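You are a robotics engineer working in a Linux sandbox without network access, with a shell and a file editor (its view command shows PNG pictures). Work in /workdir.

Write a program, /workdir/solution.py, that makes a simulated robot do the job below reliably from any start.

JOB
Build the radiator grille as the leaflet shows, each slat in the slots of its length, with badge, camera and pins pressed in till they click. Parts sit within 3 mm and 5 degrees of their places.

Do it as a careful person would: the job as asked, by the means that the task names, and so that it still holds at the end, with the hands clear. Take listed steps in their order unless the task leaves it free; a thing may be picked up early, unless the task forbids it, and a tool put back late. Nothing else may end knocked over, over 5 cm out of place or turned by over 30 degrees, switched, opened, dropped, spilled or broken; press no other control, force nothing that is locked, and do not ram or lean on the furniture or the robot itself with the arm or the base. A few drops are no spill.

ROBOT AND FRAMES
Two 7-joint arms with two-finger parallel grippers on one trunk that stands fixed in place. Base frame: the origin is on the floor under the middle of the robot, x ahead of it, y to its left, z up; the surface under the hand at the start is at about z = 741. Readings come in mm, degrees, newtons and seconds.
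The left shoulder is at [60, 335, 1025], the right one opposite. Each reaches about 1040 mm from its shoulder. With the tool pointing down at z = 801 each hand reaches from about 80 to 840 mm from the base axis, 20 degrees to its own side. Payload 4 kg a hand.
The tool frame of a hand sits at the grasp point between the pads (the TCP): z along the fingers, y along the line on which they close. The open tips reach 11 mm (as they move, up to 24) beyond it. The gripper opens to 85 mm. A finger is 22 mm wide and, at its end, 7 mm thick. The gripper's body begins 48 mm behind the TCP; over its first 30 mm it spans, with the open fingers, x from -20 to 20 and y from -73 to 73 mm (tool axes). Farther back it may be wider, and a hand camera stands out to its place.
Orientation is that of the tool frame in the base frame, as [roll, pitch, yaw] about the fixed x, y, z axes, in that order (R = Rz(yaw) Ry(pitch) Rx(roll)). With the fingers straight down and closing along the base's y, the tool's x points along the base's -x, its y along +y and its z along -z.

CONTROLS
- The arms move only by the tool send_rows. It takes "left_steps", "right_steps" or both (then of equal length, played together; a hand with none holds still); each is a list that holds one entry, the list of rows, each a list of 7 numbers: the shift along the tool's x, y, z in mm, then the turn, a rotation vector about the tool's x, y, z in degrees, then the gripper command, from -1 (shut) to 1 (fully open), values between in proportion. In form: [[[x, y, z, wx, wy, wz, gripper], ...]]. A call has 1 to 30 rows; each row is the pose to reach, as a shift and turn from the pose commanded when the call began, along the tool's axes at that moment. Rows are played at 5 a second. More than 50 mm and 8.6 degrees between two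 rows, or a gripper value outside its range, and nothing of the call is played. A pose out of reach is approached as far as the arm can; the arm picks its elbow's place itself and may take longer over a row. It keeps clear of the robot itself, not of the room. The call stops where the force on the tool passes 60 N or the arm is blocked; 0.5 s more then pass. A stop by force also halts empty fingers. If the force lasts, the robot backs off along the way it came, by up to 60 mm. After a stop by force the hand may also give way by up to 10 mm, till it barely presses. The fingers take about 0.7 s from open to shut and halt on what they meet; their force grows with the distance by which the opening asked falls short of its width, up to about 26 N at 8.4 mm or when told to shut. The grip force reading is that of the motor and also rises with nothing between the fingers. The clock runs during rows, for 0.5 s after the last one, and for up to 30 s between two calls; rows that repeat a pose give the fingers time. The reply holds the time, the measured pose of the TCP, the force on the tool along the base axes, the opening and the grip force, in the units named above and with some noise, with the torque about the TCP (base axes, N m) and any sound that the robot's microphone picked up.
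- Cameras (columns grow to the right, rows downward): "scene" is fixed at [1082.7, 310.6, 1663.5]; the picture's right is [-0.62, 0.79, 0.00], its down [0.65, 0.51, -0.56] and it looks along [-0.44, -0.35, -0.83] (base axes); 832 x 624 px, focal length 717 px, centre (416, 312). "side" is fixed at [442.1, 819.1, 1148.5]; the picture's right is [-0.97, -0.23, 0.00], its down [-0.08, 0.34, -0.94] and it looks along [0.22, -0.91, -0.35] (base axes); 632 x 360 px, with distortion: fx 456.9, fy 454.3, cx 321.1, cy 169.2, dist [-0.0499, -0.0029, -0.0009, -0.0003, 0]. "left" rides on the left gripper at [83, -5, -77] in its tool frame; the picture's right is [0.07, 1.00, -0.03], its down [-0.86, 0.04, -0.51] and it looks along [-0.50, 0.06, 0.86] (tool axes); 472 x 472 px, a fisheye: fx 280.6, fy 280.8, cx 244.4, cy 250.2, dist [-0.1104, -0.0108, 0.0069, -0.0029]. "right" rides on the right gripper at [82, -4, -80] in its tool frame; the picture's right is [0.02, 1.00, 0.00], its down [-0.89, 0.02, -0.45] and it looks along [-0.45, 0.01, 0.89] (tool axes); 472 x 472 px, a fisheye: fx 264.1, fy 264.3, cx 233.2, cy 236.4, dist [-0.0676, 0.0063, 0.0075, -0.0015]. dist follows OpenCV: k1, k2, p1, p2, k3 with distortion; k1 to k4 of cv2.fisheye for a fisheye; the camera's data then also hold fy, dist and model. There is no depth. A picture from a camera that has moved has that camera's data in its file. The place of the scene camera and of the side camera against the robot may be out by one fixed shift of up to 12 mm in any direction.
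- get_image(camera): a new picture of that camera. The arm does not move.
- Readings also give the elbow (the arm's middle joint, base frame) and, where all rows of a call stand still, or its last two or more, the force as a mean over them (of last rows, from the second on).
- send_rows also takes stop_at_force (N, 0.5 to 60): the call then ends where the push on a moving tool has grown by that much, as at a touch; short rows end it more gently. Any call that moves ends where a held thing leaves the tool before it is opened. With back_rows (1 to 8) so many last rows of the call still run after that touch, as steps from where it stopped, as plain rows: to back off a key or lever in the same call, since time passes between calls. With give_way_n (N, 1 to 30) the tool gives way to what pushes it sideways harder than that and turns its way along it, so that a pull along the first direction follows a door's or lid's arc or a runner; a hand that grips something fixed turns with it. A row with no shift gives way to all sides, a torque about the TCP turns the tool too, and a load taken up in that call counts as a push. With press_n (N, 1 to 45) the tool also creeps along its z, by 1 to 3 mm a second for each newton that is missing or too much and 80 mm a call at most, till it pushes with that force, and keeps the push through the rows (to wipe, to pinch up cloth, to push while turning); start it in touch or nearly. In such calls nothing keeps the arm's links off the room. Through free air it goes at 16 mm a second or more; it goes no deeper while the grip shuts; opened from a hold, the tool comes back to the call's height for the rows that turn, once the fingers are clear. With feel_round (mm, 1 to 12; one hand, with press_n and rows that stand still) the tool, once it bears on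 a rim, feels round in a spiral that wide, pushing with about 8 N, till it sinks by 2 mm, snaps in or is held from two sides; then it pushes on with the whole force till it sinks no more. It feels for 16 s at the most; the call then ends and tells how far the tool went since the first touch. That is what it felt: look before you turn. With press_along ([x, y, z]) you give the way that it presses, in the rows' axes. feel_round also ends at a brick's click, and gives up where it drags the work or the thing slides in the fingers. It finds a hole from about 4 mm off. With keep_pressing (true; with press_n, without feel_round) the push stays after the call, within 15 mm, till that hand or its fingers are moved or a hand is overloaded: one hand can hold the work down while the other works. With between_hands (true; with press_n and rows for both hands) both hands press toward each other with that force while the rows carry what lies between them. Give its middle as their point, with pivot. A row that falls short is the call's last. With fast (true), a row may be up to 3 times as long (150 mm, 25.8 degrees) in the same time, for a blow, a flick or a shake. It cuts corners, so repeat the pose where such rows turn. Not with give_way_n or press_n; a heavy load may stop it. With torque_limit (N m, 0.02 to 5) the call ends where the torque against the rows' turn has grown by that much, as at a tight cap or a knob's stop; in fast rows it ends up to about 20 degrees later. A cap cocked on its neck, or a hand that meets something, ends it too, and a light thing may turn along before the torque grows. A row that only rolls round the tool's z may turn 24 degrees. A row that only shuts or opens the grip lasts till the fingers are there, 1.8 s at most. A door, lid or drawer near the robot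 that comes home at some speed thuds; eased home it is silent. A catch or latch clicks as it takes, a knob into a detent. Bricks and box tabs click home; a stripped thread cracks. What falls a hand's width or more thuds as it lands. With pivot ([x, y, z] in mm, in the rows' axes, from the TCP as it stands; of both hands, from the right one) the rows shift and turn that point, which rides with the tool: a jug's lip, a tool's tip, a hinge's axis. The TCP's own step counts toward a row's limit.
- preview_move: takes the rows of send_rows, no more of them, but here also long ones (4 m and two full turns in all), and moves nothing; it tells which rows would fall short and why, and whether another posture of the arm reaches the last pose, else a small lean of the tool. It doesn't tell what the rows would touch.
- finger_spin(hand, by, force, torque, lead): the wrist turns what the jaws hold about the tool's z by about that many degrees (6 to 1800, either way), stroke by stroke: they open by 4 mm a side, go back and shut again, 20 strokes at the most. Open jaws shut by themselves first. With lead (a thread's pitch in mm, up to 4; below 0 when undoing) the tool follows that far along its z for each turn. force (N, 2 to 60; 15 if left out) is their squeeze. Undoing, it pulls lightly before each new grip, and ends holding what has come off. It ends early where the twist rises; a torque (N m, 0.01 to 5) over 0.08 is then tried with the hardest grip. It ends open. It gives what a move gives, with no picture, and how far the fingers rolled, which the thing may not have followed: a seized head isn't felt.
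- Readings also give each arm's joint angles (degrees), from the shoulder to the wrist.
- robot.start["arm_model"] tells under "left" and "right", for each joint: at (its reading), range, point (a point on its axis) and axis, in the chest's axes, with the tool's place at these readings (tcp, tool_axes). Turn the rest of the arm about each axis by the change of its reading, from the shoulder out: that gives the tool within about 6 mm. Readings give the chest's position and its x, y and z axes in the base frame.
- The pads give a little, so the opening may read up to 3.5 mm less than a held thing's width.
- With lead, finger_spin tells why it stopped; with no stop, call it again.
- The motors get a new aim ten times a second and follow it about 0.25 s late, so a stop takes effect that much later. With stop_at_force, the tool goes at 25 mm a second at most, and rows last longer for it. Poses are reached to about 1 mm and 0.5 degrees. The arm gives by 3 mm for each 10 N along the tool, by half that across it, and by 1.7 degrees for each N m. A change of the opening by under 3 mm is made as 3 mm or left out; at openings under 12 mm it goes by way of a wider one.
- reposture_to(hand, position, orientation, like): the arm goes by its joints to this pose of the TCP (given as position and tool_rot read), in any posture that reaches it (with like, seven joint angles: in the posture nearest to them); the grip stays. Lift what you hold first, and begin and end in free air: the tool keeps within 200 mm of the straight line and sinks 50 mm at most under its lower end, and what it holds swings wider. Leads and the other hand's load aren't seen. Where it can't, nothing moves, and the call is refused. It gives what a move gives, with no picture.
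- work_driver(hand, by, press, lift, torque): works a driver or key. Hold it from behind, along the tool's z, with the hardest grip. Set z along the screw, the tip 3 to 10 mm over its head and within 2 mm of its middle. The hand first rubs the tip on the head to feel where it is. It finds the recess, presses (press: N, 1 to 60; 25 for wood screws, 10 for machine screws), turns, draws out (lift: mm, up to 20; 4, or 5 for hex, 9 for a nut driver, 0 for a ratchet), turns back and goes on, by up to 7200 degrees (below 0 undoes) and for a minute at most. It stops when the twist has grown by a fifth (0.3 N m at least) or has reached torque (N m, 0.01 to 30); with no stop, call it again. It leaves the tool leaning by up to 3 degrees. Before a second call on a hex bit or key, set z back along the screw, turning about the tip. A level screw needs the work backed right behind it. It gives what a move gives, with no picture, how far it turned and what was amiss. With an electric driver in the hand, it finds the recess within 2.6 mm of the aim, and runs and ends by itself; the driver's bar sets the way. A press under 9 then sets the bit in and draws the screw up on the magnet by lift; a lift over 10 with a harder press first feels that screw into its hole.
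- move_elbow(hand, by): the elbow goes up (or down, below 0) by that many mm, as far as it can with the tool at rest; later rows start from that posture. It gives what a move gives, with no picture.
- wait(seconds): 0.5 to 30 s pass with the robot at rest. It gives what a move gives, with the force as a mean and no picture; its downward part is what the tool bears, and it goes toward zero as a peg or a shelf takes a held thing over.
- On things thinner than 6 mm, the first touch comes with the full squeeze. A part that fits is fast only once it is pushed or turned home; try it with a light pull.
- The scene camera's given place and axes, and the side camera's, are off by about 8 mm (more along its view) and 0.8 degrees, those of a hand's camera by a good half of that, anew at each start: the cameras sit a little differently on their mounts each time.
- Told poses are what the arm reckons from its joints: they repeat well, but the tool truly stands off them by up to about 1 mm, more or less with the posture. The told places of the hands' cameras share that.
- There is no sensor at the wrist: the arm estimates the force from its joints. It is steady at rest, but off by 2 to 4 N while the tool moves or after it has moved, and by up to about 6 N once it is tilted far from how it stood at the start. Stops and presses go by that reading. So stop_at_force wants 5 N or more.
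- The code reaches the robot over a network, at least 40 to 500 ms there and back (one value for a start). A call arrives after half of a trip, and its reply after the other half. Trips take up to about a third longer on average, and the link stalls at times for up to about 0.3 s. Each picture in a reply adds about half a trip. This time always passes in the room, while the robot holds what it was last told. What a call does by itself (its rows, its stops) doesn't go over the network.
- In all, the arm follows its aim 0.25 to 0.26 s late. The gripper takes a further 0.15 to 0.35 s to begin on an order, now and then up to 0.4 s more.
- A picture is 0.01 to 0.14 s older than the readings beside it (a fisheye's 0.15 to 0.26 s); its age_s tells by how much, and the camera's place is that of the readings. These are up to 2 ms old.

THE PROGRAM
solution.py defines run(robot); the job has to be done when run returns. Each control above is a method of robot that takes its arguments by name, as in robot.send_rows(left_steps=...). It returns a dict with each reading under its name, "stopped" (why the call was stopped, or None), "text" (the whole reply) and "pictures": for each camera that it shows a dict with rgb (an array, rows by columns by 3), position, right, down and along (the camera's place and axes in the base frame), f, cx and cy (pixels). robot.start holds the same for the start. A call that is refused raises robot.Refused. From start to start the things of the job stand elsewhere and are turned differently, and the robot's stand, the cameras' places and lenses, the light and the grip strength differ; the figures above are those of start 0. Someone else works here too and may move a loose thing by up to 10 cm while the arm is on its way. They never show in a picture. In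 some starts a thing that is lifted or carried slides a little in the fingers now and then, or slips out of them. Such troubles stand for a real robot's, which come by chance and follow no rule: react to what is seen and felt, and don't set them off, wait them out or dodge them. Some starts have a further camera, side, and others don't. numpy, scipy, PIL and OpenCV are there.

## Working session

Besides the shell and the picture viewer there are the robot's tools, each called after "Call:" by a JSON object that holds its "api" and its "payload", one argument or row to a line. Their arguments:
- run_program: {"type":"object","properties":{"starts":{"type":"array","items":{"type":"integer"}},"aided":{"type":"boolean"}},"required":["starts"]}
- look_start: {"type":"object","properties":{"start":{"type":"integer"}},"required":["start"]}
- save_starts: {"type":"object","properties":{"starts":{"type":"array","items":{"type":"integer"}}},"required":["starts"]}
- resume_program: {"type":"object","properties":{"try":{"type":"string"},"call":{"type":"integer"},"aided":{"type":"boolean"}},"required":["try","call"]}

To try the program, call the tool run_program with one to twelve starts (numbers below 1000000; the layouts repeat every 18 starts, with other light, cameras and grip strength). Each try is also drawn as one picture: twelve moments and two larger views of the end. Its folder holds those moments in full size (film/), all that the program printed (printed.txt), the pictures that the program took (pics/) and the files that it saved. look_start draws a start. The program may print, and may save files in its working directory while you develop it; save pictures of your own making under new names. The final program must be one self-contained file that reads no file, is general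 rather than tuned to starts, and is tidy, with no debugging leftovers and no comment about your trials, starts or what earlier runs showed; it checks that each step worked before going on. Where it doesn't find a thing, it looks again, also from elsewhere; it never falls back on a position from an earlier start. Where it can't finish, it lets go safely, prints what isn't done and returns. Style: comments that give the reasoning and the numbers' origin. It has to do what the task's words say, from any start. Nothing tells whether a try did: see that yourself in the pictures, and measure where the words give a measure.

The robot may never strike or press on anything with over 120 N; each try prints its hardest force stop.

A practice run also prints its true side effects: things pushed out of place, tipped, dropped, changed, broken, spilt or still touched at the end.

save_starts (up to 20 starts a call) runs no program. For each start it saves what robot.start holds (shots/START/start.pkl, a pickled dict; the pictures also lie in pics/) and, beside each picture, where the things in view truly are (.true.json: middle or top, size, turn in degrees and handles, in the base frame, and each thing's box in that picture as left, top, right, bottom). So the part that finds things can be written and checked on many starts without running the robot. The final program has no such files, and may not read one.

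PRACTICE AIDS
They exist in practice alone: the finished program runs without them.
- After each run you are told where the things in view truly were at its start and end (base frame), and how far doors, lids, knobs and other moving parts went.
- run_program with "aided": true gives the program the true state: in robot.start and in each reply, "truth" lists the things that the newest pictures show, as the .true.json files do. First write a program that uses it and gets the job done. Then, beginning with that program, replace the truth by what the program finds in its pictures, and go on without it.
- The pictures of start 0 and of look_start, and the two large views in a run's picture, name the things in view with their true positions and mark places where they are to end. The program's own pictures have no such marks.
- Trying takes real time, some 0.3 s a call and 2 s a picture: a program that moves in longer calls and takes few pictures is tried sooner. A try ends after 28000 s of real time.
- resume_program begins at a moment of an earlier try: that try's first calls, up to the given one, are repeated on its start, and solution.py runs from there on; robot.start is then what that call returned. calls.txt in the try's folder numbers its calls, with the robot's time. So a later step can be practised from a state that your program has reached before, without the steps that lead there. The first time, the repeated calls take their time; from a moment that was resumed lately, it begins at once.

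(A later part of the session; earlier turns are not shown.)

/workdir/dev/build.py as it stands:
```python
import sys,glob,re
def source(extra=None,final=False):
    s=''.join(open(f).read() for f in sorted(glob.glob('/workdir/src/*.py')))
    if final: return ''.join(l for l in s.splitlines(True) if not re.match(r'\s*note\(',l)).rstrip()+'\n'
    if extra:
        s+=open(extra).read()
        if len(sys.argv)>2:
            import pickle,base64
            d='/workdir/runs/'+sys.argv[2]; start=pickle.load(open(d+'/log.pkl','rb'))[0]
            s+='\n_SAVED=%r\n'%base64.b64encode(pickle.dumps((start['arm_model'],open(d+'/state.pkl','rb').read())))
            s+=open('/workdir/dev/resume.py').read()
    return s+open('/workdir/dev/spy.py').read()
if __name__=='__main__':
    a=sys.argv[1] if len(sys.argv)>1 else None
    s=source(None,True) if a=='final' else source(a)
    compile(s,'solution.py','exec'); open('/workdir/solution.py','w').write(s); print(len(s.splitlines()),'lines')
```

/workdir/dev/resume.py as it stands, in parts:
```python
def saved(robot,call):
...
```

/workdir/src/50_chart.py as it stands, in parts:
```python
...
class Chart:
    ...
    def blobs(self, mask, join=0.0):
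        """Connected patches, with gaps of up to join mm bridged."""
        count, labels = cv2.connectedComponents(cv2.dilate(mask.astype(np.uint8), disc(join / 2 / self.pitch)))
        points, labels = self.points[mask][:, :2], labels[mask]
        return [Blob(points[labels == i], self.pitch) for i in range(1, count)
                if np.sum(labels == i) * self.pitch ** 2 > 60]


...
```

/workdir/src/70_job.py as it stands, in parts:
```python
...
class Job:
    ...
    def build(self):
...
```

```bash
        score = cv2.filter2D(np.maximum(layer, 0), -1, kernel, borderType=cv2.BORDER_CONSTANT)
        if score.max() > best[0]:
            best = score.max(), Frame(chart.points.reshape(-1, 3)[score.argmax()], turn(yaw))
    note("pattern", best[0], best[1])
    return best[1] if best[0] > 0.35 else None


def find_surround(chart, scale, fallen):
    """The surround's pose or None. Once it has fallen it may lie askew on the base."""
    edges = np.vstack([rim(SURROUND_OUTER, 0), rim(SURROUND_INNER[::-1], 0)])
    doubt, fits = (5, 5, 10, 3, 10, 3) if fallen else (5, 5, 0, 0, 0, 3), []
    for foot in (0, 20, 36) if fallen else (0,):
        pose = find_pattern(chart, chart.layer(foot + 12)[CHROME], edges, scale, range(-90, 90, 2))
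        if pose:
            fits.append(Fit(chart.views, SURROUND, pose.moved(foot * UP), scale, doubt, (8, 6, 3, 2)))
    best = max(fits, key=lambda fit: fit.score, default=None)
    note("surround", [round(fit.score, 2) for fit in fits], best and best.pose)
    return best.pose if best and best.score > 0.35 else None


def find_rack(chart, rack, scale, yaw):
    """The parts that stand in a rack, which is screwed down in line with the base."""
    heads = [SHAPES[kind].bodies[0] for kind, _ in rack]
    edges = np.vstack([rim(head.outline + [0, y], 0, spacing=9)
                       for head, (_, y) in zip(heads, rack)])
    layer = chart.layer(round(heads[0].high * scale) + 4)
    pose = find_pattern(chart, np.maximum(layer[BLACK], layer[BLUE]), edges, scale, (yaw, yaw + 180))
    return [Thing(kind, Frame(pose(np.multiply([0, y, RACK_FLOOR], scale)), turn(yaw)))
            for kind, y in rack if pose]


'''
open(p,'w').write(s)
E
cat > src/60_scene.py <<'E'
# ----------------------------------------------------------------------------------------------
# What is where
# ----------------------------------------------------------------------------------------------

TABLE = 741.0                            # its height by the task's words, good to about 1 cm
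TABLE_AREA = (330, 1020, -780, 660)      # what the two hands can look at
FARTHEST = 890.0                         # no hand can take a part up beyond this x


class Scene:
    """What is known of the table, and the ways to find out more."""

    def __init__(self, hands, seats):
        self.hands, self.seats = hands, seats
        self.things = []           # loose parts, except the surround
        self.sockets = []          # the racks' places
        self.surround = None       # its pose while it is loose
        self.mishap = None         # where the part now wanted was lost
        self.table = self.base = self.scale = self.chart = None

    def sweep(self, hand, shift, turned=False):
        """Pictures of the hand's half of the table, and turned ones to calibrate its camera by."""
        middle, side = (250 if hand.side > 0 else -330) + shift, hand.side
        spots = [(x - abs(shift) / 2, middle + side * y, 1010, 0, 22) for x, y in
                 ((520, 215), (750, 215), (750, 0), (740, -215), (540, -215), (520, 0))]
        spots += [(x, middle + side * 50 + y, *rest) for x, y, *rest in turned * (
            (580, 40, 950, 60, 0), (520, 20, 950, 120, 0), (640, 0, 930, 0, -10),
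            (580, -40, 950, -60, 0), (520, -20, 950, -120, 0))]
        views = [hand.look_from(spot[:3], *spot[3:]) for spot in spots]
        hand.park()
        return views

    def survey(self, shift):
        """Calibrates the cameras, and finds the table, the base, the racks and the parts."""
        views = {hand: self.sweep(hand, shift, turned=True) for hand in self.hands}
        self.table = np.mean([calibrate(hand, own, TABLE) for hand, own in views.items()])
        self.chart = Chart(sum(views.values(), []), self.table, TABLE_AREA, 2)
        rough = find_base(self.chart)
        if not rough or rough.score < 0.3:
            raise Failed("the grille's base isn't found")
        # The two arms reckon places up to 2 mm apart, so each measures the base for itself.
        scales = []
        for hand in self.hands:
            close = [hand.look_from(rough.pose([x, y * hand.side, 160]), rough.pose.yaw, lean)
                     for x, y, lean in ((-45, 130, 15), (10, 0, 15), (-90, 0, 20), (-45, -70, 25))]
            fit = Fit(close, BASE, rough.pose, rough.scale, (2, 2, 2, 0, 0, 1, 1), (3, 2, 1, 1))
            note("base", hand.name, fit.pose, fit.scale, fit.score)
            hand.base = fit.pose
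            scales.append(fit.scale)
            hand.park()
        self.base, self.scale = rough.pose, np.mean(scales)
        racks = [find_rack(self.chart, rack, self.scale, self.base.yaw) for rack in RACKS]
        if not all(racks):
            raise Failed("a rack isn't found")
        self.sockets = sum(racks, [])
        self.things = list(self.sockets)
        self.take_stock()

    def scan(self, shift):
        """Looks over the whole table again."""
        for hand in self.hands:
            hand.park()
        views = [view for hand in self.hands for view in self.sweep(hand, shift)]
        self.chart = Chart(views, self.table, TABLE_AREA, 2)
        self.take_stock()

    def wanted(self):
        """The kinds that may be lying about."""
        kinds = {seat.kind for seat in self.seats if not seat.filled}
        return [kind for kind in SHAPES if kind in kinds and (kind in ROUND) != ("surround" in kinds)]

    def racked(self):
        return [thing for thing in self.things if thing.kind in ROUND and thing.rest == UPRIGHT]

    def outline(self, pose, outline):
        return pose(lifted(outline, 0) * self.scale)

    def known(self, chart):
        """Masks the base, the leaflet behind it, the surround and the parts in the racks."""
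        known = np.any([chart.mask(self.outline(self.base, outline), 6)
                        for outline in (BASE_OUTLINE, *LUGS, box(0, 300, 190))], 0)
        if self.surround:
            known |= (chart.mask(self.outline(self.surround, SURROUND_OUTER), 6)
                      & ~chart.mask(self.outline(self.surround, SURROUND_INNER), -6))
        for thing in self.racked():
            known |= chart.mask(self.outline(thing.place, SHAPES[thing.kind].bodies[0].outline), 10)
        return known

    def take_stock(self):
        waiting = [seat.kind for seat in self.seats if not seat.filled]
        if "surround" in waiting:
            fallen = waiting[0] == "surround" and self.mishap is not None
            self.surround = find_surround(self.chart, self.scale, fallen)
        self.things = self.racked() + [
            identify(self.chart.views, self.table, self.scale, blob, self.wanted())
            for blob in find_blobs(self.chart, self.known(self.chart)) if blob.middle[0] < FARTHEST]
        note("stock", [(t.kind, t.rest[0] + t.rest[1], *t.place.p[:2].round().tolist(), round(float(t.likeness), 2)) for t in self.things if t not in self.racked()])

    def choose(self, seat):
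        """The part for a seat; failing that, what may yet turn out to be it; or None."""
        goal = self.base(seat.gate * self.scale) if self.mishap is None else self.mishap

        def doubt(thing):
            distance = norm((thing.place.p - goal)[:2])
            if thing.kind == seat.kind:
                return distance + 1000 * max(0, 0.75 - thing.likeness)
            if not thing.kind and self.mishap is not None and distance < 160:
                return 2000 + distance
            if {thing.kind, seat.kind} <= SLAT_LENGTHS.keys() and not thing.sure:
                return 2000 + distance + 10 * abs(SLAT_LENGTHS[thing.kind] - SLAT_LENGTHS[seat.kind])
            return math.inf

        best = min(self.things, key=doubt, default=None)
        return best if best and doubt(best) < math.inf else None

    def inspect(self, hand, thing, yaw=0.0, lean=15.0):
        """Replaces what is known of a thing by what a close picture shows at its place."""
        racked = thing in self.racked()
        self.things.remove(thing)
        view = hand.look_at(thing.place.p, yaw, lean)
        if racked:
            seen = Thing(thing.kind, thing.place)
        else:
            chart = Chart([view], self.table, around([thing.place.p], 130), 1)
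            blobs = find_blobs(chart, self.known(chart))
            blob = min(blobs, key=lambda blob: norm(blob.middle - thing.place.p[:2]), default=None)
            if not blob or norm(blob.middle - thing.place.p[:2]) > 50:
                raise Failed(f"the {thing.kind or 'part'} isn't where it was")
            seen = identify([view], self.table, self.scale, blob, self.wanted())
        if seen.kind and seen.rest == UPRIGHT:
            # The bar's two tabs differ in width, so both ways round are tried.
            fits = [Fit([view], SHAPES[seen.kind], seen.place * Frame([0, 0, 0], turn(half)),
                        self.scale, (3, 3, 0, 0, 0, 0 if racked else 3)) for half in (0, 180)]
            fit = max(fits, key=lambda fit: fit.score if seen.kind == "centre bar" else fit.pose.R[0, 0])
            note("fit", [round(fit.score, 2) for fit in fits])
            if racked and fit.score < 0.45:
                raise Failed(f"the {thing.kind} isn't in its rack")
            seen.place, seen.awkward = fit.pose, fit.score < 0.55
        seen.sure = True
        self.things = [t for t in self.things if norm(t.place.p - seen.place.p) > 8] + [seen]
        note("INSPECT", thing.kind, thing.place, "->", seen.kind, seen.rest, seen.place, seen.likeness, tr(seen.place.p))
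        return seen

    def pose_of(self, hand, seat):
        return hand.base * Frame(seat.place * self.scale)

    def sight(self, hand, seat, yaw, lean):
        """A picture of an empty seat, and the seat's pose by the nearest part that bears it."""
        pose = self.pose_of(hand, seat)
        view = hand.look_at(pose.p + 5 * UP, yaw, lean)
        shape, guess = BASE, hand.base
        if seat.kind in ROUND:
            bearer = "surround" if seat.kind == "pin" else "centre bar"
            shape = SURROUND if seat.kind == "pin" else SHAPES[bearer].on_black()
            guess = next(self.pose_of(hand, other) for other in self.seats if other.kind == bearer)
        hiders = [(SHAPES[other.kind], self.pose_of(hand, other))
                  for other in self.seats if other.filled and other.kind in SHAPES
                  and (other.kind in ROUND) == (seat.kind in ROUND)]
        fit = Fit([view], shape, guess, self.scale, (1, 1, 0, 0, 0, 0.4), (2, 1, 1), hiders)
        note("SIGHT", seat.kind, hand.name, lean, pose.inverse() * fit.pose * guess.inverse() * pose, fit.score)
        return view, fit.pose * guess.inverse() * pose if fit.score > 0.25 else pose

    def shows_seated(self, views, seat):
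        """Whether the part's bright edges lie where they belong."""
        pose = self.pose_of(views[0].hand, seat)
        shape = SHAPES.get(seat.kind, SURROUND).on_black()
        fit = Fit(views, shape, pose, self.scale, (2, 2, 0, 0, 0, 2), (3, 2, 1.5))
        off = pose.inverse() * fit.pose
        note("SEATED?", seat.kind, off, fit.score, tr(pose.p + 10 * UP))
        return fit.score > 0.3 and norm(off.p) < 3 and abs(off.yaw) < 4

    def stray(self, before, after):
        """What has come to lie on the base or against it between two pictures, or None."""
        outline = np.float32(self.outline(self.base, BASE_OUTLINE)[:, :2])
        blobs = [blob for blob in find_changes(before, after, self.base.p[2] + 5)
                 if any(cv2.pointPolygonTest(outline, point.tolist(), True) > -10
                        for point in blob.points[::10])]
        note("changes", [(len(b.points), b.middle.round().tolist(), round(b.length), round(b.width), round(b.yaw)) for b in blobs])
        blob = max(blobs, key=lambda blob: len(blob.points), default=None)
        return blob and unknown(blob, self.base.p[2], self.scale)

    def free_spot(self, hand):
        """The spot in the hand's easy reach that has the most bare table round it."""
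        chart = self.chart
        taken = chart.broad(np.abs(chart.layer(8)[GREY]) > 0.4, 60) | self.known(chart)
        if self.surround:
            taken |= chart.mask(self.outline(self.surround, SURROUND_OUTER))
        for thing in self.things + self.sockets:
            half = 25 if thing.kind in ROUND else 50
            taken |= chart.mask(self.outline(thing.place, box(-half, half, thing.width / 2 + 12)))
        room = cv2.distanceTransform(np.uint8(~taken), cv2.DIST_L2, 5) * chart.pitch
        stretch = norm(chart.points[..., :2] - [500, 280 * hand.side])
        merit = np.where(stretch < 230, np.minimum(room, 100) - stretch / 10, -np.inf)
        return chart.points.reshape(-1, 3)[merit.argmax()]


E
cat > src/70_job.py <<'E'
# ----------------------------------------------------------------------------------------------
# The job
# ----------------------------------------------------------------------------------------------

LEANS = (15, 20, 25, 30, 35, 40, 45)
CARRY = 20.0         # mm a row with a part in the hand: if it slips, it isn't thrown far
ROUNDS = 14          # tries at one seat, the steps of a recovery included


def pinch(width, lowest, ahead=0.0, lean=15.0, yaw=0.0):
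    """The tool's pose, in a level frame, that has the fingers' lowest corner at this height."""
    axes = tool_axes(0, lean)
    tips = np.array([ahead, 0, lowest + PAD_HALF * abs(axes[2, 0])])
    return Frame([0, 0, 0], turn(yaw)) * Frame(tips - axes[:, 2] * tip_length(width), axes)


class Job:
    def __init__(self, robot):
        self.robot = robot
        self.hands = [Hand(robot, "left"), Hand(robot, "right")]
        self.seats = leaflet_steps()
        self.scene = Scene(self.hands, self.seats)
        self.shifts = itertools.cycle((0, 45, -45))      # each new search looks from elsewhere

    def begin(self):
        for hand in self.hands:
            hand.face_forward()
            hand.park()
        for _ in range(3):
            try:
                return self.scene.survey(next(self.shifts))
            except Failed as trouble:
                print(f"Looking again: {trouble}.")
        raise Failed("the work isn't found")

    def build(self):
        for seat in self.seats:
            for _ in range(ROUNDS):
                if seat.filled:
                    break
                try:
                    self.attempt(seat)
                except (Failed, self.robot.Refused) as trouble:
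                    print(f"{seat.kind}: {trouble}; trying again.")
                    note("TROUBLE", trouble)
                    self.clear_hands()
            if not seat.filled:
                raise Failed(f"the {seat.kind} couldn't be fitted")
            self.scene.mishap = None
            note(checkpoint(self))

    def attempt(self, seat):
        """Fills the seat, or takes the next step toward having its part stand ready."""
        scene = self.scene
        if seat.kind == "surround":
            return self.fit_surround(seat)
        thing = scene.choose(seat)
        if not thing:
            return scene.scan(next(self.shifts))
        if thing.awkward or thing.rest != UPRIGHT:
            return self.make_ready(thing)
        return self.fit_part(seat, thing)

    def use(self, hand):
        """Gets the other hand out of this one's way."""
        other = next(other for other in self.hands if other is not hand)
        other.park()
        return other

    def clear_hands(self):
        """Sets down what a hand still holds, and parks both."""
        for hand in self.hands:
            try:
                if hand.holds():
                    self.put_aside(hand)
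            except Failed as trouble:
                print(f"While clearing the {hand.name} hand: {trouble}.")
            if hand.opening == 0 and not hand.holds():
                hand.release()
            hand.park()

    # -- one part into its seat ----------------------------------------------------------------

    def grip_on(self, kind, lean, yaw=0.0):
        return pinch(*np.multiply(GRIPS[kind], self.scene.scale), lean, yaw)

    def plan(self, seat, thing):
        """The hand, and its lean and yaw on the part, that reach both the part and its seat."""
        yaws = (0, 20, -20) if thing.kind == "pin" else (0,)
        ways = [(hand, lean, yaw) for hand in self.hands for lean in LEANS for yaw in yaws
                if all(hand.reaches(pose * self.grip_on(thing.kind, lean, yaw))
                       for pose in (thing.place, self.scene.pose_of(hand, seat)))]
        if not ways:
            thing.awkward = True
            raise Failed("no hand reaches both the part and its seat")
        return min(ways, key=lambda way: way[1] + abs(way[2]) / 5
                   + 6 * (way[0].side * thing.place.p[1] < 0))

    def fit_part(self, seat, thing):
        scene, kind = self.scene, seat.kind
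        if not thing.sure:
            thing.place = Frame(thing.place.p, turn(wrap(thing.place.yaw, 180)))
        hand, lean, yaw = self.plan(seat, thing)
        self.use(hand)
        before, target = scene.sight(hand, seat, hand.base.yaw + yaw, lean)
        seen = scene.inspect(hand, thing, thing.place.yaw + yaw, lean)
        change = thing.place.inverse() * seen.place
        if (seen.kind, seen.rest, seen.awkward) != (kind, UPRIGHT, False):
            raise Failed("from close by the part looks different")
        if norm(change.p) > 12 or abs(change.yaw) > 12:
            raise Failed("the part has been moved")
        grip = self.grip_on(kind, lean, yaw)
        self.take(hand, seen, seen.place * grip, GRIPS[kind][0] * scene.scale)
        try:
            self.deliver(hand, seat, grip.inverse(), target)
            if kind in ROUND:
                seat.filled = self.press_home(hand, kind, target, grip)
        except Dropped as trouble:
            print(f"{kind}: {trouble}.")
            scene.mishap = hand.pose.p
            hand.release()
        else:
            seat.filled |= kind not in ROUND
        if seat.filled and kind in ROUND:
            return
        hand.travel(before.tool, OPEN)
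        after = hand.look()
        seat.filled = seat.filled and scene.shows_seated([after], seat)
        if not seat.filled:
            stray = scene.stray(before, after)
            note("LOST", kind, tr(scene.mishap if scene.mishap is not None else target.p, kind))
            if stray:
                self.fetch_out(stray)
            else:
                scene.scan(next(self.shifts))

    def take(self, hand, thing, pose, width):
        """Shuts the fingers on a part that stands free, and checks that they hold it."""
        hand.move(pose.moved(35 * UP), opening=width + 9)
        hand.feel(pose, step=4)
        if hand.pose.p[2] > pose.p[2] + 3:
            hand.rise(40)
            thing.awkward = thing not in self.scene.racked()
            raise Failed("the fingers met something on the way down")
        self.scene.things.remove(thing)
        hand.grip(0)
        note("grip", hand.gap, width, hand.pose.p - pose.p)
        if abs(hand.gap - width) > 3:
            hand.grip(width + 9)
            hand.rise(40)
            self.scene.things.append(thing)
            raise Failed("the fingers didn't shut on the part")

    def deliver(self, hand, seat, held, target):
        """Carries the part round the base to its gate, and from there into its seat."""
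        scene, kind = self.scene, seat.kind
        # Its foot passes 4 mm over the seated slats, or over the seated pins once there are any.
        height = scene.table + (49 if kind in ROUND else 42) * scene.scale
        start = (hand.aim * held).at_height(height)
        gate = Frame(hand.base(seat.gate * scene.scale), target.R).at_height(height)
        way = [start, *(Frame(spot, target.R).at_height(height)
                        for spot in scene.way_round(start.p, gate.p)), gate]
        hand.move(start * held.inverse(), step=10)
        for tries in range(3):
            hand.move(*(pose * held.inverse() for pose in way[1:]), step=CARRY)
            held = self.check_hold(hand, kind, held)
            over, goal = (pose * held.inverse() for pose in (target.at_height(height), target))
            hand.move(over, step=CARRY)
            if self.insert(hand, kind, goal, search=tries > 0):
                return hand.release()
            hand.rise(over.p[2] - hand.pose.p[2])
            way = [None, gate]
        raise Failed("it doesn't go into its seat")

    def check_hold(self, hand, kind, held):
        """The part's pose in the hand: as it was gripped, unless a picture shows that it has slid."""
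        view, scale = hand.look(), self.scene.scale
        guess = hand.pose * held
        still = Fit([view], SHAPES[kind], guess, scale, (0.3, 0.5, 0.2, 0, 0.3, 0.3), (1.5, 1))
        # Between flat pads it can only shift along x and z, and turn about y.
        slid = Fit([view], SHAPES[kind], guess, scale, (5, 0.5, 3, 0, 6, 0.3), (7, 4, 2, 1))
        note("HOLD", guess.inverse() * still.pose, still.score, guess.inverse() * slid.pose, tool_angles((guess.inverse() * slid.pose).R @ FINGERS_DOWN)[1], slid.score, guess.p, tr(guess.p + 10 * UP))
        if slid.score > still.score + 0.12:
            return hand.pose.inverse() * slid.pose
        return held

    def insert(self, hand, kind, goal, search):
        """Lowers the held part into its slot or hole; tells whether it went in."""
        depth = (stem(kind) if kind in ROUND else -SLOT_FLOOR) * self.scene.scale
        hand.move(goal.moved((depth + 3) * UP), step=CARRY)
        hand.feel(goal.moved(-UP), step=1.5)
        note("INSERT", hand.pose.p - goal.p)
        if kind not in ROUND:
            return hand.pose.p[2] - goal.p[2] < 2.5
        # A stem that has found its hole sinks 5 mm freely; a pin's barb then takes about 9 N.
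        if hand.pose.p[2] - goal.p[2] < depth - 2.5:
            hand.press(17)
        elif search:
            hand.press(17, feel_round=4)
        note("PUSHED", hand.pose.p - goal.p)
        return hand.pose.p[2] - goal.p[2] < depth / 2

    def press_home(self, hand, kind, target, grip):
        """Presses with the shut fingertips' edge till the part clicks or its top is fully down."""
        crown = target([0, 0, tallness(kind) * self.scene.scale])
        axes = (target * grip).R
        home = Frame(crown - axes @ [1 - PAD_HALF, 0, TIP], axes)
        for slant in (0.12, 0.2, 0.05, 0.15):
            clicks = hand.clicks
            hand.move(home.moved(30 * UP), opening=0)
            hand.move(home.moved(14 * UP), step=10)
            hand.feel(home.moved(-4 * UP))
            proud = hand.pose.p[2] - home.p[2]
            if -2.5 < proud < 10:
                hand.press(45, slant)
            left = hand.pose.p[2] - home.p[2]
            note("PRESS", proud, hand.pose.p - home.p, hand.force)
            hand.rise(35)
            if not -2.5 < proud < 10:
                return False
            if hand.clicks > clicks or max(proud, left + 0.5) < 1.2:
                return True
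        return False

    # -- the surround, with both hands ---------------------------------------------------------

    def fit_surround(self, seat):
        scene, scale = self.scene, self.scene.scale
        if not scene.surround:
            return scene.scan(next(self.shifts))
        lies, scene.surround = scene.surround, None
        width = GRIPS["surround"][0] * scale
        ends = {hand: Frame([0, hand.side * 170.5 * scale, 0]) for hand in self.hands}
        grips = {hand: end * self.grip_on("surround", 15) for hand, end in ends.items()}
        poses = {}
        for hand in self.hands:
            hand.park()
        for hand, end in ends.items():
            view = hand.look_at(lies(0.85 * end.p + [15, 0, 0]), lies.yaw)
            fit = Fit([view], SURROUND, lies, scale, (3, 3, 0, 0, 0, 0.3))
            note("SUR", fit.pose, fit.score, tr(lies.p, "surround"))
            if fit.score < 0.4:
                raise Failed("it isn't where it was")
            poses[hand] = fit.pose
        for hand in self.hands:
            hand.move((poses[hand] * grips[hand]).moved(35 * UP), opening=width + 12)
        for hand in self.hands:
            hand.feel(poses[hand] * grips[hand], step=4)
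        scene.mishap = lies.p
        try:
            self.grip_both(0)
            if any(abs(hand.gap - width) > 3 for hand in self.hands):
                raise Failed("the fingers didn't shut on both its ends")
            grips = {hand: poses[hand].inverse() * hand.aim for hand in self.hands}
            targets = {hand: scene.pose_of(hand, seat) for hand in self.hands}
            height = max(scene.table + 44 * scale, lies.p[2] + 20)
            self.carry_both(grips, {hand: poses[hand].at_height(height) for hand in poses}, 10)
            self.carry_both(grips, {hand: targets[hand].at_height(height) for hand in poses}, 15)
            self.carry_both(grips, {hand: targets[hand].moved(-2 * UP) for hand in poses}, 2,
                            stop_at_force=12)
            note("LAID", [(hand.pose.p - (targets[hand] * grips[hand]).p).round(1).tolist() for hand in poses])
        except Failed:
            for hand in self.hands:
                if hand.holds():
                    hand.feel(hand.aim.at_height(scene.table + TIP))
            raise
        finally:
            self.grip_both(width + 6)
            for hand in self.hands:
                hand.rise(40)
        views = [hand.look_at(targets[hand](0.7 * end.p), hand.base.yaw) for hand, end in ends.items()]
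        seat.filled = all([scene.shows_seated([view], seat) for view in views])

    def grip_both(self, opening):
        for hand in self.hands:
            hand.opening = opening
        play({hand: [hand.aim] * 3 for hand in self.hands})

    def carry_both(self, grips, goals, step, **options):
        """Moves what both hands hold to its goal, which each hand reckons in its own way."""
        flip = Frame([0, 0, 0], FINGERS_DOWN)
        ways = {hand: (hand.aim * grips[hand].inverse() * flip, goals[hand] * flip) for hand in grips}
        distance = max(norm((goals[hand] * grips[hand]).p - hand.aim.p) for hand in grips)
        angle = max(norm(tool_angles(a.R) - tool_angles(b.R)) for a, b in ways.values())
        parts = [*shares(distance, angle, step, True), 1, 1]
        trouble = play({hand: [blend(*way, share) * flip * grips[hand] for share in parts]
                        for hand, way in ways.items()}, **options)
        if trouble and not options:
            raise Failed(f"the hands didn't get there ({trouble})")

    # -- parts that have fallen ----------------------------------------------------------------

    def nearest_hand(self, spot):
        hand = min(self.hands, key=lambda hand: norm(hand.shoulder - spot))
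        self.use(hand)
        return hand

    def make_ready(self, thing):
        """Brings a part that doesn't stand free and upright one step nearer to that."""
        scene = self.scene
        hand, awkward = self.nearest_hand(thing.place.p), thing.awkward and thing.sure
        thing = scene.inspect(hand, thing)
        if thing.rest == UPRIGHT and not (thing.awkward or awkward):
            return
        # The hand's yaw for righting it: a head has to point away, a slat's top to the other hand.
        heading = wrap(thing.place.yaw + 180 * (thing.rest[1] == -90 * hand.side))
        if thing.rest == ON_HEAD:
            heading = 0
        handy = abs(heading) < 60 and norm(thing.place.p - scene.free_spot(hand, thing)) < 45
        if thing.awkward or thing.rest == UPRIGHT or not handy:
            self.fetch_out(thing, -heading if thing.kind else 0)
        elif thing.kind in ROUND:
            self.return_to_rack(hand, thing, heading)
        else:
            self.hand_over(hand, thing, heading)

    def fetch_out(self, thing, by=0.0):
        """Takes a thing anyhow, as deep as the fingers get, and puts it aside turned by so much."""
        scene = self.scene
        hand = self.nearest_hand(thing.place.p)
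        yaw, width = wrap(thing.place.yaw, 180), min(thing.width * scene.scale, 60)
        for ahead, aside, room in ((0, 0, 10), (0, 0, 26), (15, 5, 18), (-15, -5, 18)):
            place = Frame(thing.place.p, turn(yaw)).at_height(scene.table) * Frame([ahead, aside, 0])
            poses = [place * pinch(width, 1.5, 0, lean) for lean in (0, 8, *LEANS)]
            pose = next((pose for pose in poses if hand.reaches(pose) and scene.has_room(pose)), None)
            if not pose:
                continue
            hand.travel(pose.moved(65 * scene.scale * UP), width + room)
            if hand.feel(pose, 8, step=3):
                hand.move(hand.pose.moved(1.5 * UP))
            hand.grip(0)
            note("FETCH", hand.pose.p - pose.p, hand.gap)
            if hand.holds():
                scene.things = [other for other in scene.things if other is not thing]
                return self.put_aside(hand, np.clip(wrap(yaw + by), -135, 135) - yaw)
            hand.release()
        scene.things = [other for other in scene.things if other is not thing]
        raise Failed("the fingers get no hold of the fallen part")

    def put_aside(self, hand, by=0.0):
        """Sets what the hand holds down on a free spot, by touch."""
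        scene = self.scene
        spot, axes = scene.free_spot(hand), turn(by) @ hand.aim.R
        down = Frame(spot - axes[:, 2] * tip_length(hand.gap), axes)
        try:
            if hand.pose.p[2] < CRUISE - 20 and hand.feel(hand.aim.at_height(CRUISE - 20), 12, 5):
                hand.release()
                raise Failed("what the fingers hold is stuck")
            hand.travel(down.moved(50 * UP), step=CARRY)
            hand.feel(down, 8, step=3)
        finally:
            scene.mishap = hand.pose.p
        hand.grip(hand.gap + 14)
        hand.rise(45)
        scene.things.append(Thing(None, Frame(spot)))

    def hand_over(self, giver, thing, heading):
        """Stands a lying slat or bar up. One hand can roll only 45 degrees near the table, so the
        two meet in a V: one holds it by foot and top, the other takes it by its sides."""
        scene, scale, kind = self.scene, self.scene.scale, thing.kind
        taker = self.use(giver)
        thickness, width = tallness(kind) * scale + 1, GRIPS[kind][0] * scale
        place = Frame(thing.place.p, turn(heading))
        lying = place * Frame([0, giver.side * thickness / 2, width / 2], turn(0, 0, 90 * giver.side))
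        # The pads are 22 mm wide, so 14 mm to either side of the middle leaves 6 mm between them.
        pose = place * pinch(thickness, max(1.5, width - 20), 14, 0)
        grip = pinch(width, GRIPS[kind][1] * scale, -14)
        self.take(giver, thing, pose, thickness)
        scene.mishap = pose.p
        meeting = Frame([500, 150 * giver.side, scene.table + 110], turn(0, 0, 45 * giver.side))
        giver.travel(meeting * lying.inverse() * pose, step=CARRY)
        scene.mishap = meeting.p
        goal = taker.base * giver.base.inverse() * meeting * grip
        taker.travel(goal * Frame([0, 0, -70]), width + 14)
        taker.move(goal * Frame([0, 0, -25]))
        taker.feel(goal, step=3)
        taker.grip(0)
        note("HANDOVER", taker.pose.p - goal.p, taker.gap, width)
        keeper, other = (taker, giver) if abs(taker.gap - width) < 3 else (giver, taker)
        other.grip(other.gap + 12)
        other.move(other.aim * Frame([0, 0, -70]), step=10)
        other.park()
        keeper.move(Frame(keeper.aim.p, grip.R if keeper is taker else FINGERS_DOWN))
        self.put_aside(keeper)

    def return_to_rack(self, hand, thing, heading):
        raise Failed("not yet")


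def run(robot):
    job = Job(robot)
    try:
        job.begin()
        job.build()
    except (Failed, robot.Refused) as trouble:
        print(f"Stopping: {trouble}.")
    try:
        job.clear_hands()
    except (Failed, robot.Refused) as trouble:
        print(f"The hands may not be clear: {trouble}.")
    missing = [seat.kind for seat in job.seats if not seat.filled]
    print("Not fitted: " + ", ".join(missing) if missing else "The grille is built.")
    note(verdict(job))
E
python - <<'E'
p='/workdir/src/20_hand.py'; s=open(p).read()
s=s.replace('''    def rows(self, poses):''','''    def reaches(self, pose):
        """Whether it can come down to this pose from above."""
        return abs(tool_angles(pose.R)[0]) < 140 and min(self.slack(pose), self.slack(pose.moved(50 * UP))) > 0

    def holds(self):
        return self.opening == 0 and self.gap > 2

    def rows(self, poses):''')
open(p,'w').write(s)
p='/workdir/src/60_scene.py'; s=open(p).read()
s=s.replace('''    def free_spot(self, hand):
        """The spot in the hand's easy reach that has the most bare table round it."""''','''    def way_round(self, start, end):
        """The corners to go by so as to pass the base on the robot's side."""
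        first, last = self.base.local([start, end]) / self.scale
        road = [(x, y * side, 0) for x, y in ((-60, 204), (-122, 100), (-144, 20)) for side in (1, -1)]
        road = sorted((spot for spot in road if (spot[1] - first[1]) * (spot[1] - last[1]) <= 0),
                      key=lambda spot: abs(spot[1] - first[1]))
        way = []
        for spot in road:
            if first[0] + (last[0] - first[0]) * (spot[1] - first[1]) / (last[1] - first[1]) > spot[0]:
                way.append(self.base(np.multiply(spot, self.scale)))
                first = spot
        return way

    def has_room(self, pose):
        """Whether the hand and its camera stay clear of the leaflet, which leans back 30 degrees."""
        corners = [(x, y, z) for x, half, z in ((12, 30, 24), (25, 75, -48), (-25, 75, -48), (108, 25, -60))
                   for y in (-half, half)]
        x, y, z = self.base.at_height(self.table).local(pose(corners)).T
        return bool(np.all((x < 16 * self.scale + 5 + z / 2) | (np.abs(y) > 230)))

    def free_spot(self, hand, but=None):
        """The spot in the hand's easy reach that has the most bare table round it."""''')
s=s.replace("for thing in self.things + self.sockets:\n","for thing in {*self.things, *self.sockets} - {but}:\n")
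open(p,'w').write(s)
p='/workdir/src/45_parts.py'; s=open(p).read()
s=s.replace("BASE_OUTLINE[:, 1].max() + 20, y)","BASE_OUTLINE[:, 1].max() + 21, y)")
open(p,'w').write(s)
p='/workdir/dev/spy.py'; s=open(p).read()
s=s.replace("_run = run\n",'''_ROBOT = []
def tr(p, kind=''):
    T = _ROBOT[0].truth or [] if _ROBOT else []
    if isinstance(T, dict): T = T['things']
    T = [t for t in T if kind in t['name']]
    if T:
        t = min(T, key=lambda t: norm(np.array(t['centre']) - p)); return t['name'], t['centre'], t['yaw'], t['tilt'], t['foot_top_z'][0]
_STATES = {}
def checkpoint(job):
    sc = job.scene; F = lambda f: f and (f.p, f.R); T = lambda ts: [(t.kind, F(t.place), t.rest, t.likeness, t.width) for t in ts]
    _STATES[len(_CALLS)] = dict(things=T(sc.things), surround=F(sc.surround), filled=[s.filled for s in job.seats], opening={h.name: h.opening for h in job.hands})
    if 'grey' not in _STATES: _STATES['grey'] = np.packbits(np.abs(sc.chart.layer(8)[GREY]) > .4)
    _pickle.dump(dict(table=sc.table, S=sc.scale, rough=F(sc.base), sockets=T(sc.sockets), base={h.name: F(h.base) for h in job.hands}, corr={h.name: F(h.correction) for h in job.hands}, at=_STATES), open('state.pkl', 'wb'))
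    return 'CHECKPOINT %d' % sum(s.filled for s in job.seats)
def verdict(job):
    """end pictures for judging"""
    if job.scene.base is None: return
    for h in job.hands:
        h.look_from(h.base([-45, 70 * h.side, 215]), h.base.yaw, 15)
        h.look_from(h.base([-260, 60 * h.side, 130]), h.base.yaw, 55); h.park()
    return 'END'
_run = run
''').replace("try: _run(_Spy(robot))","_ROBOT[:] = [_Spy(robot)]\n    try: _run(_ROBOT[0])")
open(p,'w').write(s)
open('/workdir/dev/resume.py','w').write('''def saved(robot,call):
    import base64,pickle
    model,st=pickle.loads(base64.b64decode(_SAVED)); robot.start=dict(robot.start,arm_model=model); st=pickle.loads(st)
    job=Job(robot); sc=job.scene; at=st['at'][max(k for k in st['at'] if k!='grey' and k<=call)]
    def T(ts):
        out=[]
        for k,f,r,l,w in ts: t=Thing(k,Frame(*f),r,l); t.width=w; out.append(t)
        return out
    for h in job.hands: h.correction=Frame(*st['corr'][h.name]); h.base=Frame(*st['base'][h.name]); h.opening=at['opening'][h.name]
    sc.table,sc.scale,sc.base,sc.sockets,sc.things=st['table'],st['S'],Frame(*st['rough']),T(st['sockets']),T(at['things'])
    sc.surround=at['surround'] and Frame(*at['surround'])
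    for s,f in zip(job.seats,at['filled']): s.filled=f
    sc.chart=Chart([],sc.table,TABLE_AREA,2); sh=sc.chart.points.shape[:2]
    sc.chart.layers[8]=np.array([np.unpackbits(st['at']['grey'])[:sh[0]*sh[1]].reshape(sh)]*4,np.float32)
    return job
''')
E
python dev/build.py && python - <<'E'
import sys; sys.path.insert(0,'dev')
from lib import *
# offline sanity: stock taking on a stored survey, seats, ways
for d in ('009_start5','010_start4'):
    r,H,V,st=loadrun(d,upto=54); hs=list(H.values()); sc=Scene(hs,leaflet_steps()); sc.table=st['table']; sc.scale=st['S']; sc.base=H['left'].base
    sc.chart=Chart(list(V.values())[:22],sc.table,TABLE_AREA,2); sc.sockets=[t for k in RACKS for t in find_rack(sc.chart,k,sc.scale,sc.base.yaw)]; sc.things=list(sc.sockets); t=time.time(); sc.take_stock(); print(time.time()-t)
    print([(t.kind,t.place.p[:2].round().tolist(),round(float(t.likeness),2)) for t in sc.things[7:]], [sc.free_spot(h) for h in hs])
for s in sc.seats:
    if s.kind!='surround':
        t=sc.choose(s); print(s.kind,s.gate[:2],(sc.base.local(t.place.p)/sc.scale)[:2].round(),[(sc.base.local(p)/sc.scale)[:2].round().tolist() for p in sc.way_round(t.place.p,sc.base(s.gate*sc.scale))]); sc.things.remove(t)
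E
```

```text
1646 lines
[0] pattern 0.9900000095367432 <[734.0, -330.0, 747.38] 2.74>
[0] pattern 0.949999988079071 <[704.0, 278.0, 747.38] 2.74>
[0] pattern 0.9700000286102295 <[530.0, -20.0, 747.38] -4.00>
[0] surround [np.float64(0.89)] <[530.76, -20.2, 747.38] -4.27>
[0] stock [(None, 0, 438.0, -413.0, 0.0), ('longest slat', 0, 499.0, -357.0, 0.81), ('long slat', 0, 518.0, 299.0, 0.81), ('centre bar', 0, 530.0, 362.0, 0.98), ('shortest slat', 0, 515.0, -261.0, 0.89), ('shortest slat', 0, 523.0, 227.0, 0.8), ('longest slat', 0, 584.0, -296.0, 0.84), ('short slat', 0, 589.0, 196.0, 0.76), ('medium slat', 0, 602.0, 440.0, 0.81), ('short slat', 0, 612.0, -251.0, 0.86), (None, 0, 580.0, 114.0, 0.0), ('medium slat', 0, 629.0, -370.0, 0.81), ('long slat', 0, 684.0, 363.0, 0.81), (None, 0, 861.0, 256.0, 0.0)]
11.19048023223877
[(None, [438.0, -413.0], 0.0), ('longest slat', [499.0, -357.0], 0.81), ('long slat', [518.0, 299.0], 0.81), ('centre bar', [530.0, 362.0], 0.98), ('shortest slat', [515.0, -261.0], 0.89), ('shortest slat', [523.0, 227.0], 0.8), ('longest slat', [584.0, -296.0], 0.84), ('short slat', [589.0, 196.0], 0.76), ('medium slat', [602.0, 440.0], 0.81), ('short slat', [612.0, -251.0], 0.86), (None, [580.0, 114.0], 0.0), ('medium slat', [629.0, -370.0], 0.81), ('long slat', [684.0, 363.0], 0.81), (None, [861.0, 256.0], 0.0)] [array([482.  , 464.  , 747.38]), array([ 556.  , -470.  ,  747.38])]
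[0] pattern 1.0 <[704.0, -408.0, 746.43] -2.08>
[0] pattern 0.9300000071525574 <[726.0, 200.0, 746.43] -2.08>
[0] pattern 0.9900000095367432 <[508.0, -80.0, 746.43] 6.00>
[0] surround [np.float64(0.85)] <[507.94, -81.96, 746.43] 6.42>
[0] stock [(None, 0, 434.0, 436.0, 0.0), (None, 0, 436.0, 487.0, 0.0), ('longest slat', 0, 491.0, -463.0, 0.89), ('shortest slat', 0, 510.0, 242.0, 0.82), ('long slat', 0, 544.0, -313.0, 0.87), ('centre bar', 0, 553.0, 336.0, 0.99), ('longest slat', 0, 562.0, 160.0, 0.86), (None, 0, 528.0, 137.0, 0.0), ('long slat', 0, 589.0, -354.0, 0.81), ('medium slat', 0, 596.0, -453.0, 0.84), ('shortest slat', 0, 606.0, 209.0, 0.81), ('short slat', 0, 714.0, 323.0, 0.85), (None, 0, 755.0, 550.0, 0.0), (None, 0, 730.0, -444.0, 0.0), ('short slat', 0, 808.0, -488.0, 0.89), (None, 0, 780.0, -364.0, 0.0), (None, 0, 813.0, 547.0, 0.0), ('medium slat', 0, 853.0, 205.0, 0.81), (None, 0, 885.0, 545.0, 0.0)]
12.902222156524658
[(None, [434.0, 436.0], 0.0), (None, [436.0, 487.0], 0.0), ('longest slat', [491.0, -463.0], 0.89), ('shortest slat', [510.0, 242.0], 0.82), ('long slat', [544.0, -313.0], 0.87), ('centre bar', [553.0, 336.0], 0.99), ('longest slat', [562.0, 160.0], 0.86), (None, [528.0, 137.0], 0.0), ('long slat', [589.0, -354.0], 0.81), ('medium slat', [596.0, -453.0], 0.84), ('shortest slat', [606.0, 209.0], 0.81), ('short slat', [714.0, 323.0], 0.85), (None, [755.0, 550.0], 0.0), (None, [730.0, -444.0], 0.0), ('short slat', [808.0, -488.0], 0.89), (None, [780.0, -364.0], 0.0), (None, [813.0, 547.0], 0.0), ('medium slat', [853.0, 205.0], 0.81), (None, [885.0, 545.0], 0.0)] [array([618.  , 458.  , 746.43]), array([ 472.  , -380.  ,  746.43])]
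centre bar [-174.8    0. ] [-182.  362.] []
longest slat [-165.74   40.2 ] [-169.  211.] []
longest slat [-165.74  -40.2 ] [-211. -328.] []
long slat [-155.8   65.2] [-170. -198.] []
long slat [-155.8  -65.2] [-129. -232.] []
medium slat [-144.36   90.2 ] [ 81. 259.] [[-60.0, 204.0]]
medium slat [-144.36  -90.2 ] [-120. -316.] []
short slat [-130.45  115.2 ] [-43. 357.] []
short slat [-130.45 -115.2 ] [  63. -340.] [[-60.0, -204.0]]
shortest slat [-113.97  140.2 ] [-133.  254.] []
shortest slat [-113.97 -140.2 ] [-216.  280.] [[-144.0, -20.0]]
pin [-144.3    0. ] [ -29. -211.] [[-60.0, -204.0], [-122.0, -100.0], [-144.0, -20.0]]
pin [-127.61   80.8 ] [ -29. -243.] [[-60.0, -204.0], [-122.0, -100.0], [-144.0, -20.0], [-144.0, 20.0]]
pin [-127.61  -80.8 ] [ -29. -274.] [[-122.0, -100.0]]
pin [  5.2 205.2] [ -29. -306.] [[-60.0, -204.0], [-122.0, -100.0], [-144.0, -20.0], [-144.0, 20.0], [-122.0, 100.0], [-60.0, 204.0]]
pin [   5.2 -205.2] [ -29. -338.] []
camera [-144.3    0. ] [-29. 223.] [[-60.0, 204.0], [-122.0, 100.0], [-144.0, 20.0]]
badge [-144.3    0. ] [-29. 278.] [[-60.0, 204.0], [-122.0, 100.0], [-144.0, 20.0]]
```

```bash
cd /workdir
wc -l src/*.py
```

```text
   91 src/10_core.py
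  206 src/20_hand.py
  182 src/30_view.py
  163 src/40_shapes.py
  114 src/45_parts.py
  212 src/50_chart.py
  216 src/60_scene.py
  403 src/70_job.py
 1587 total
```

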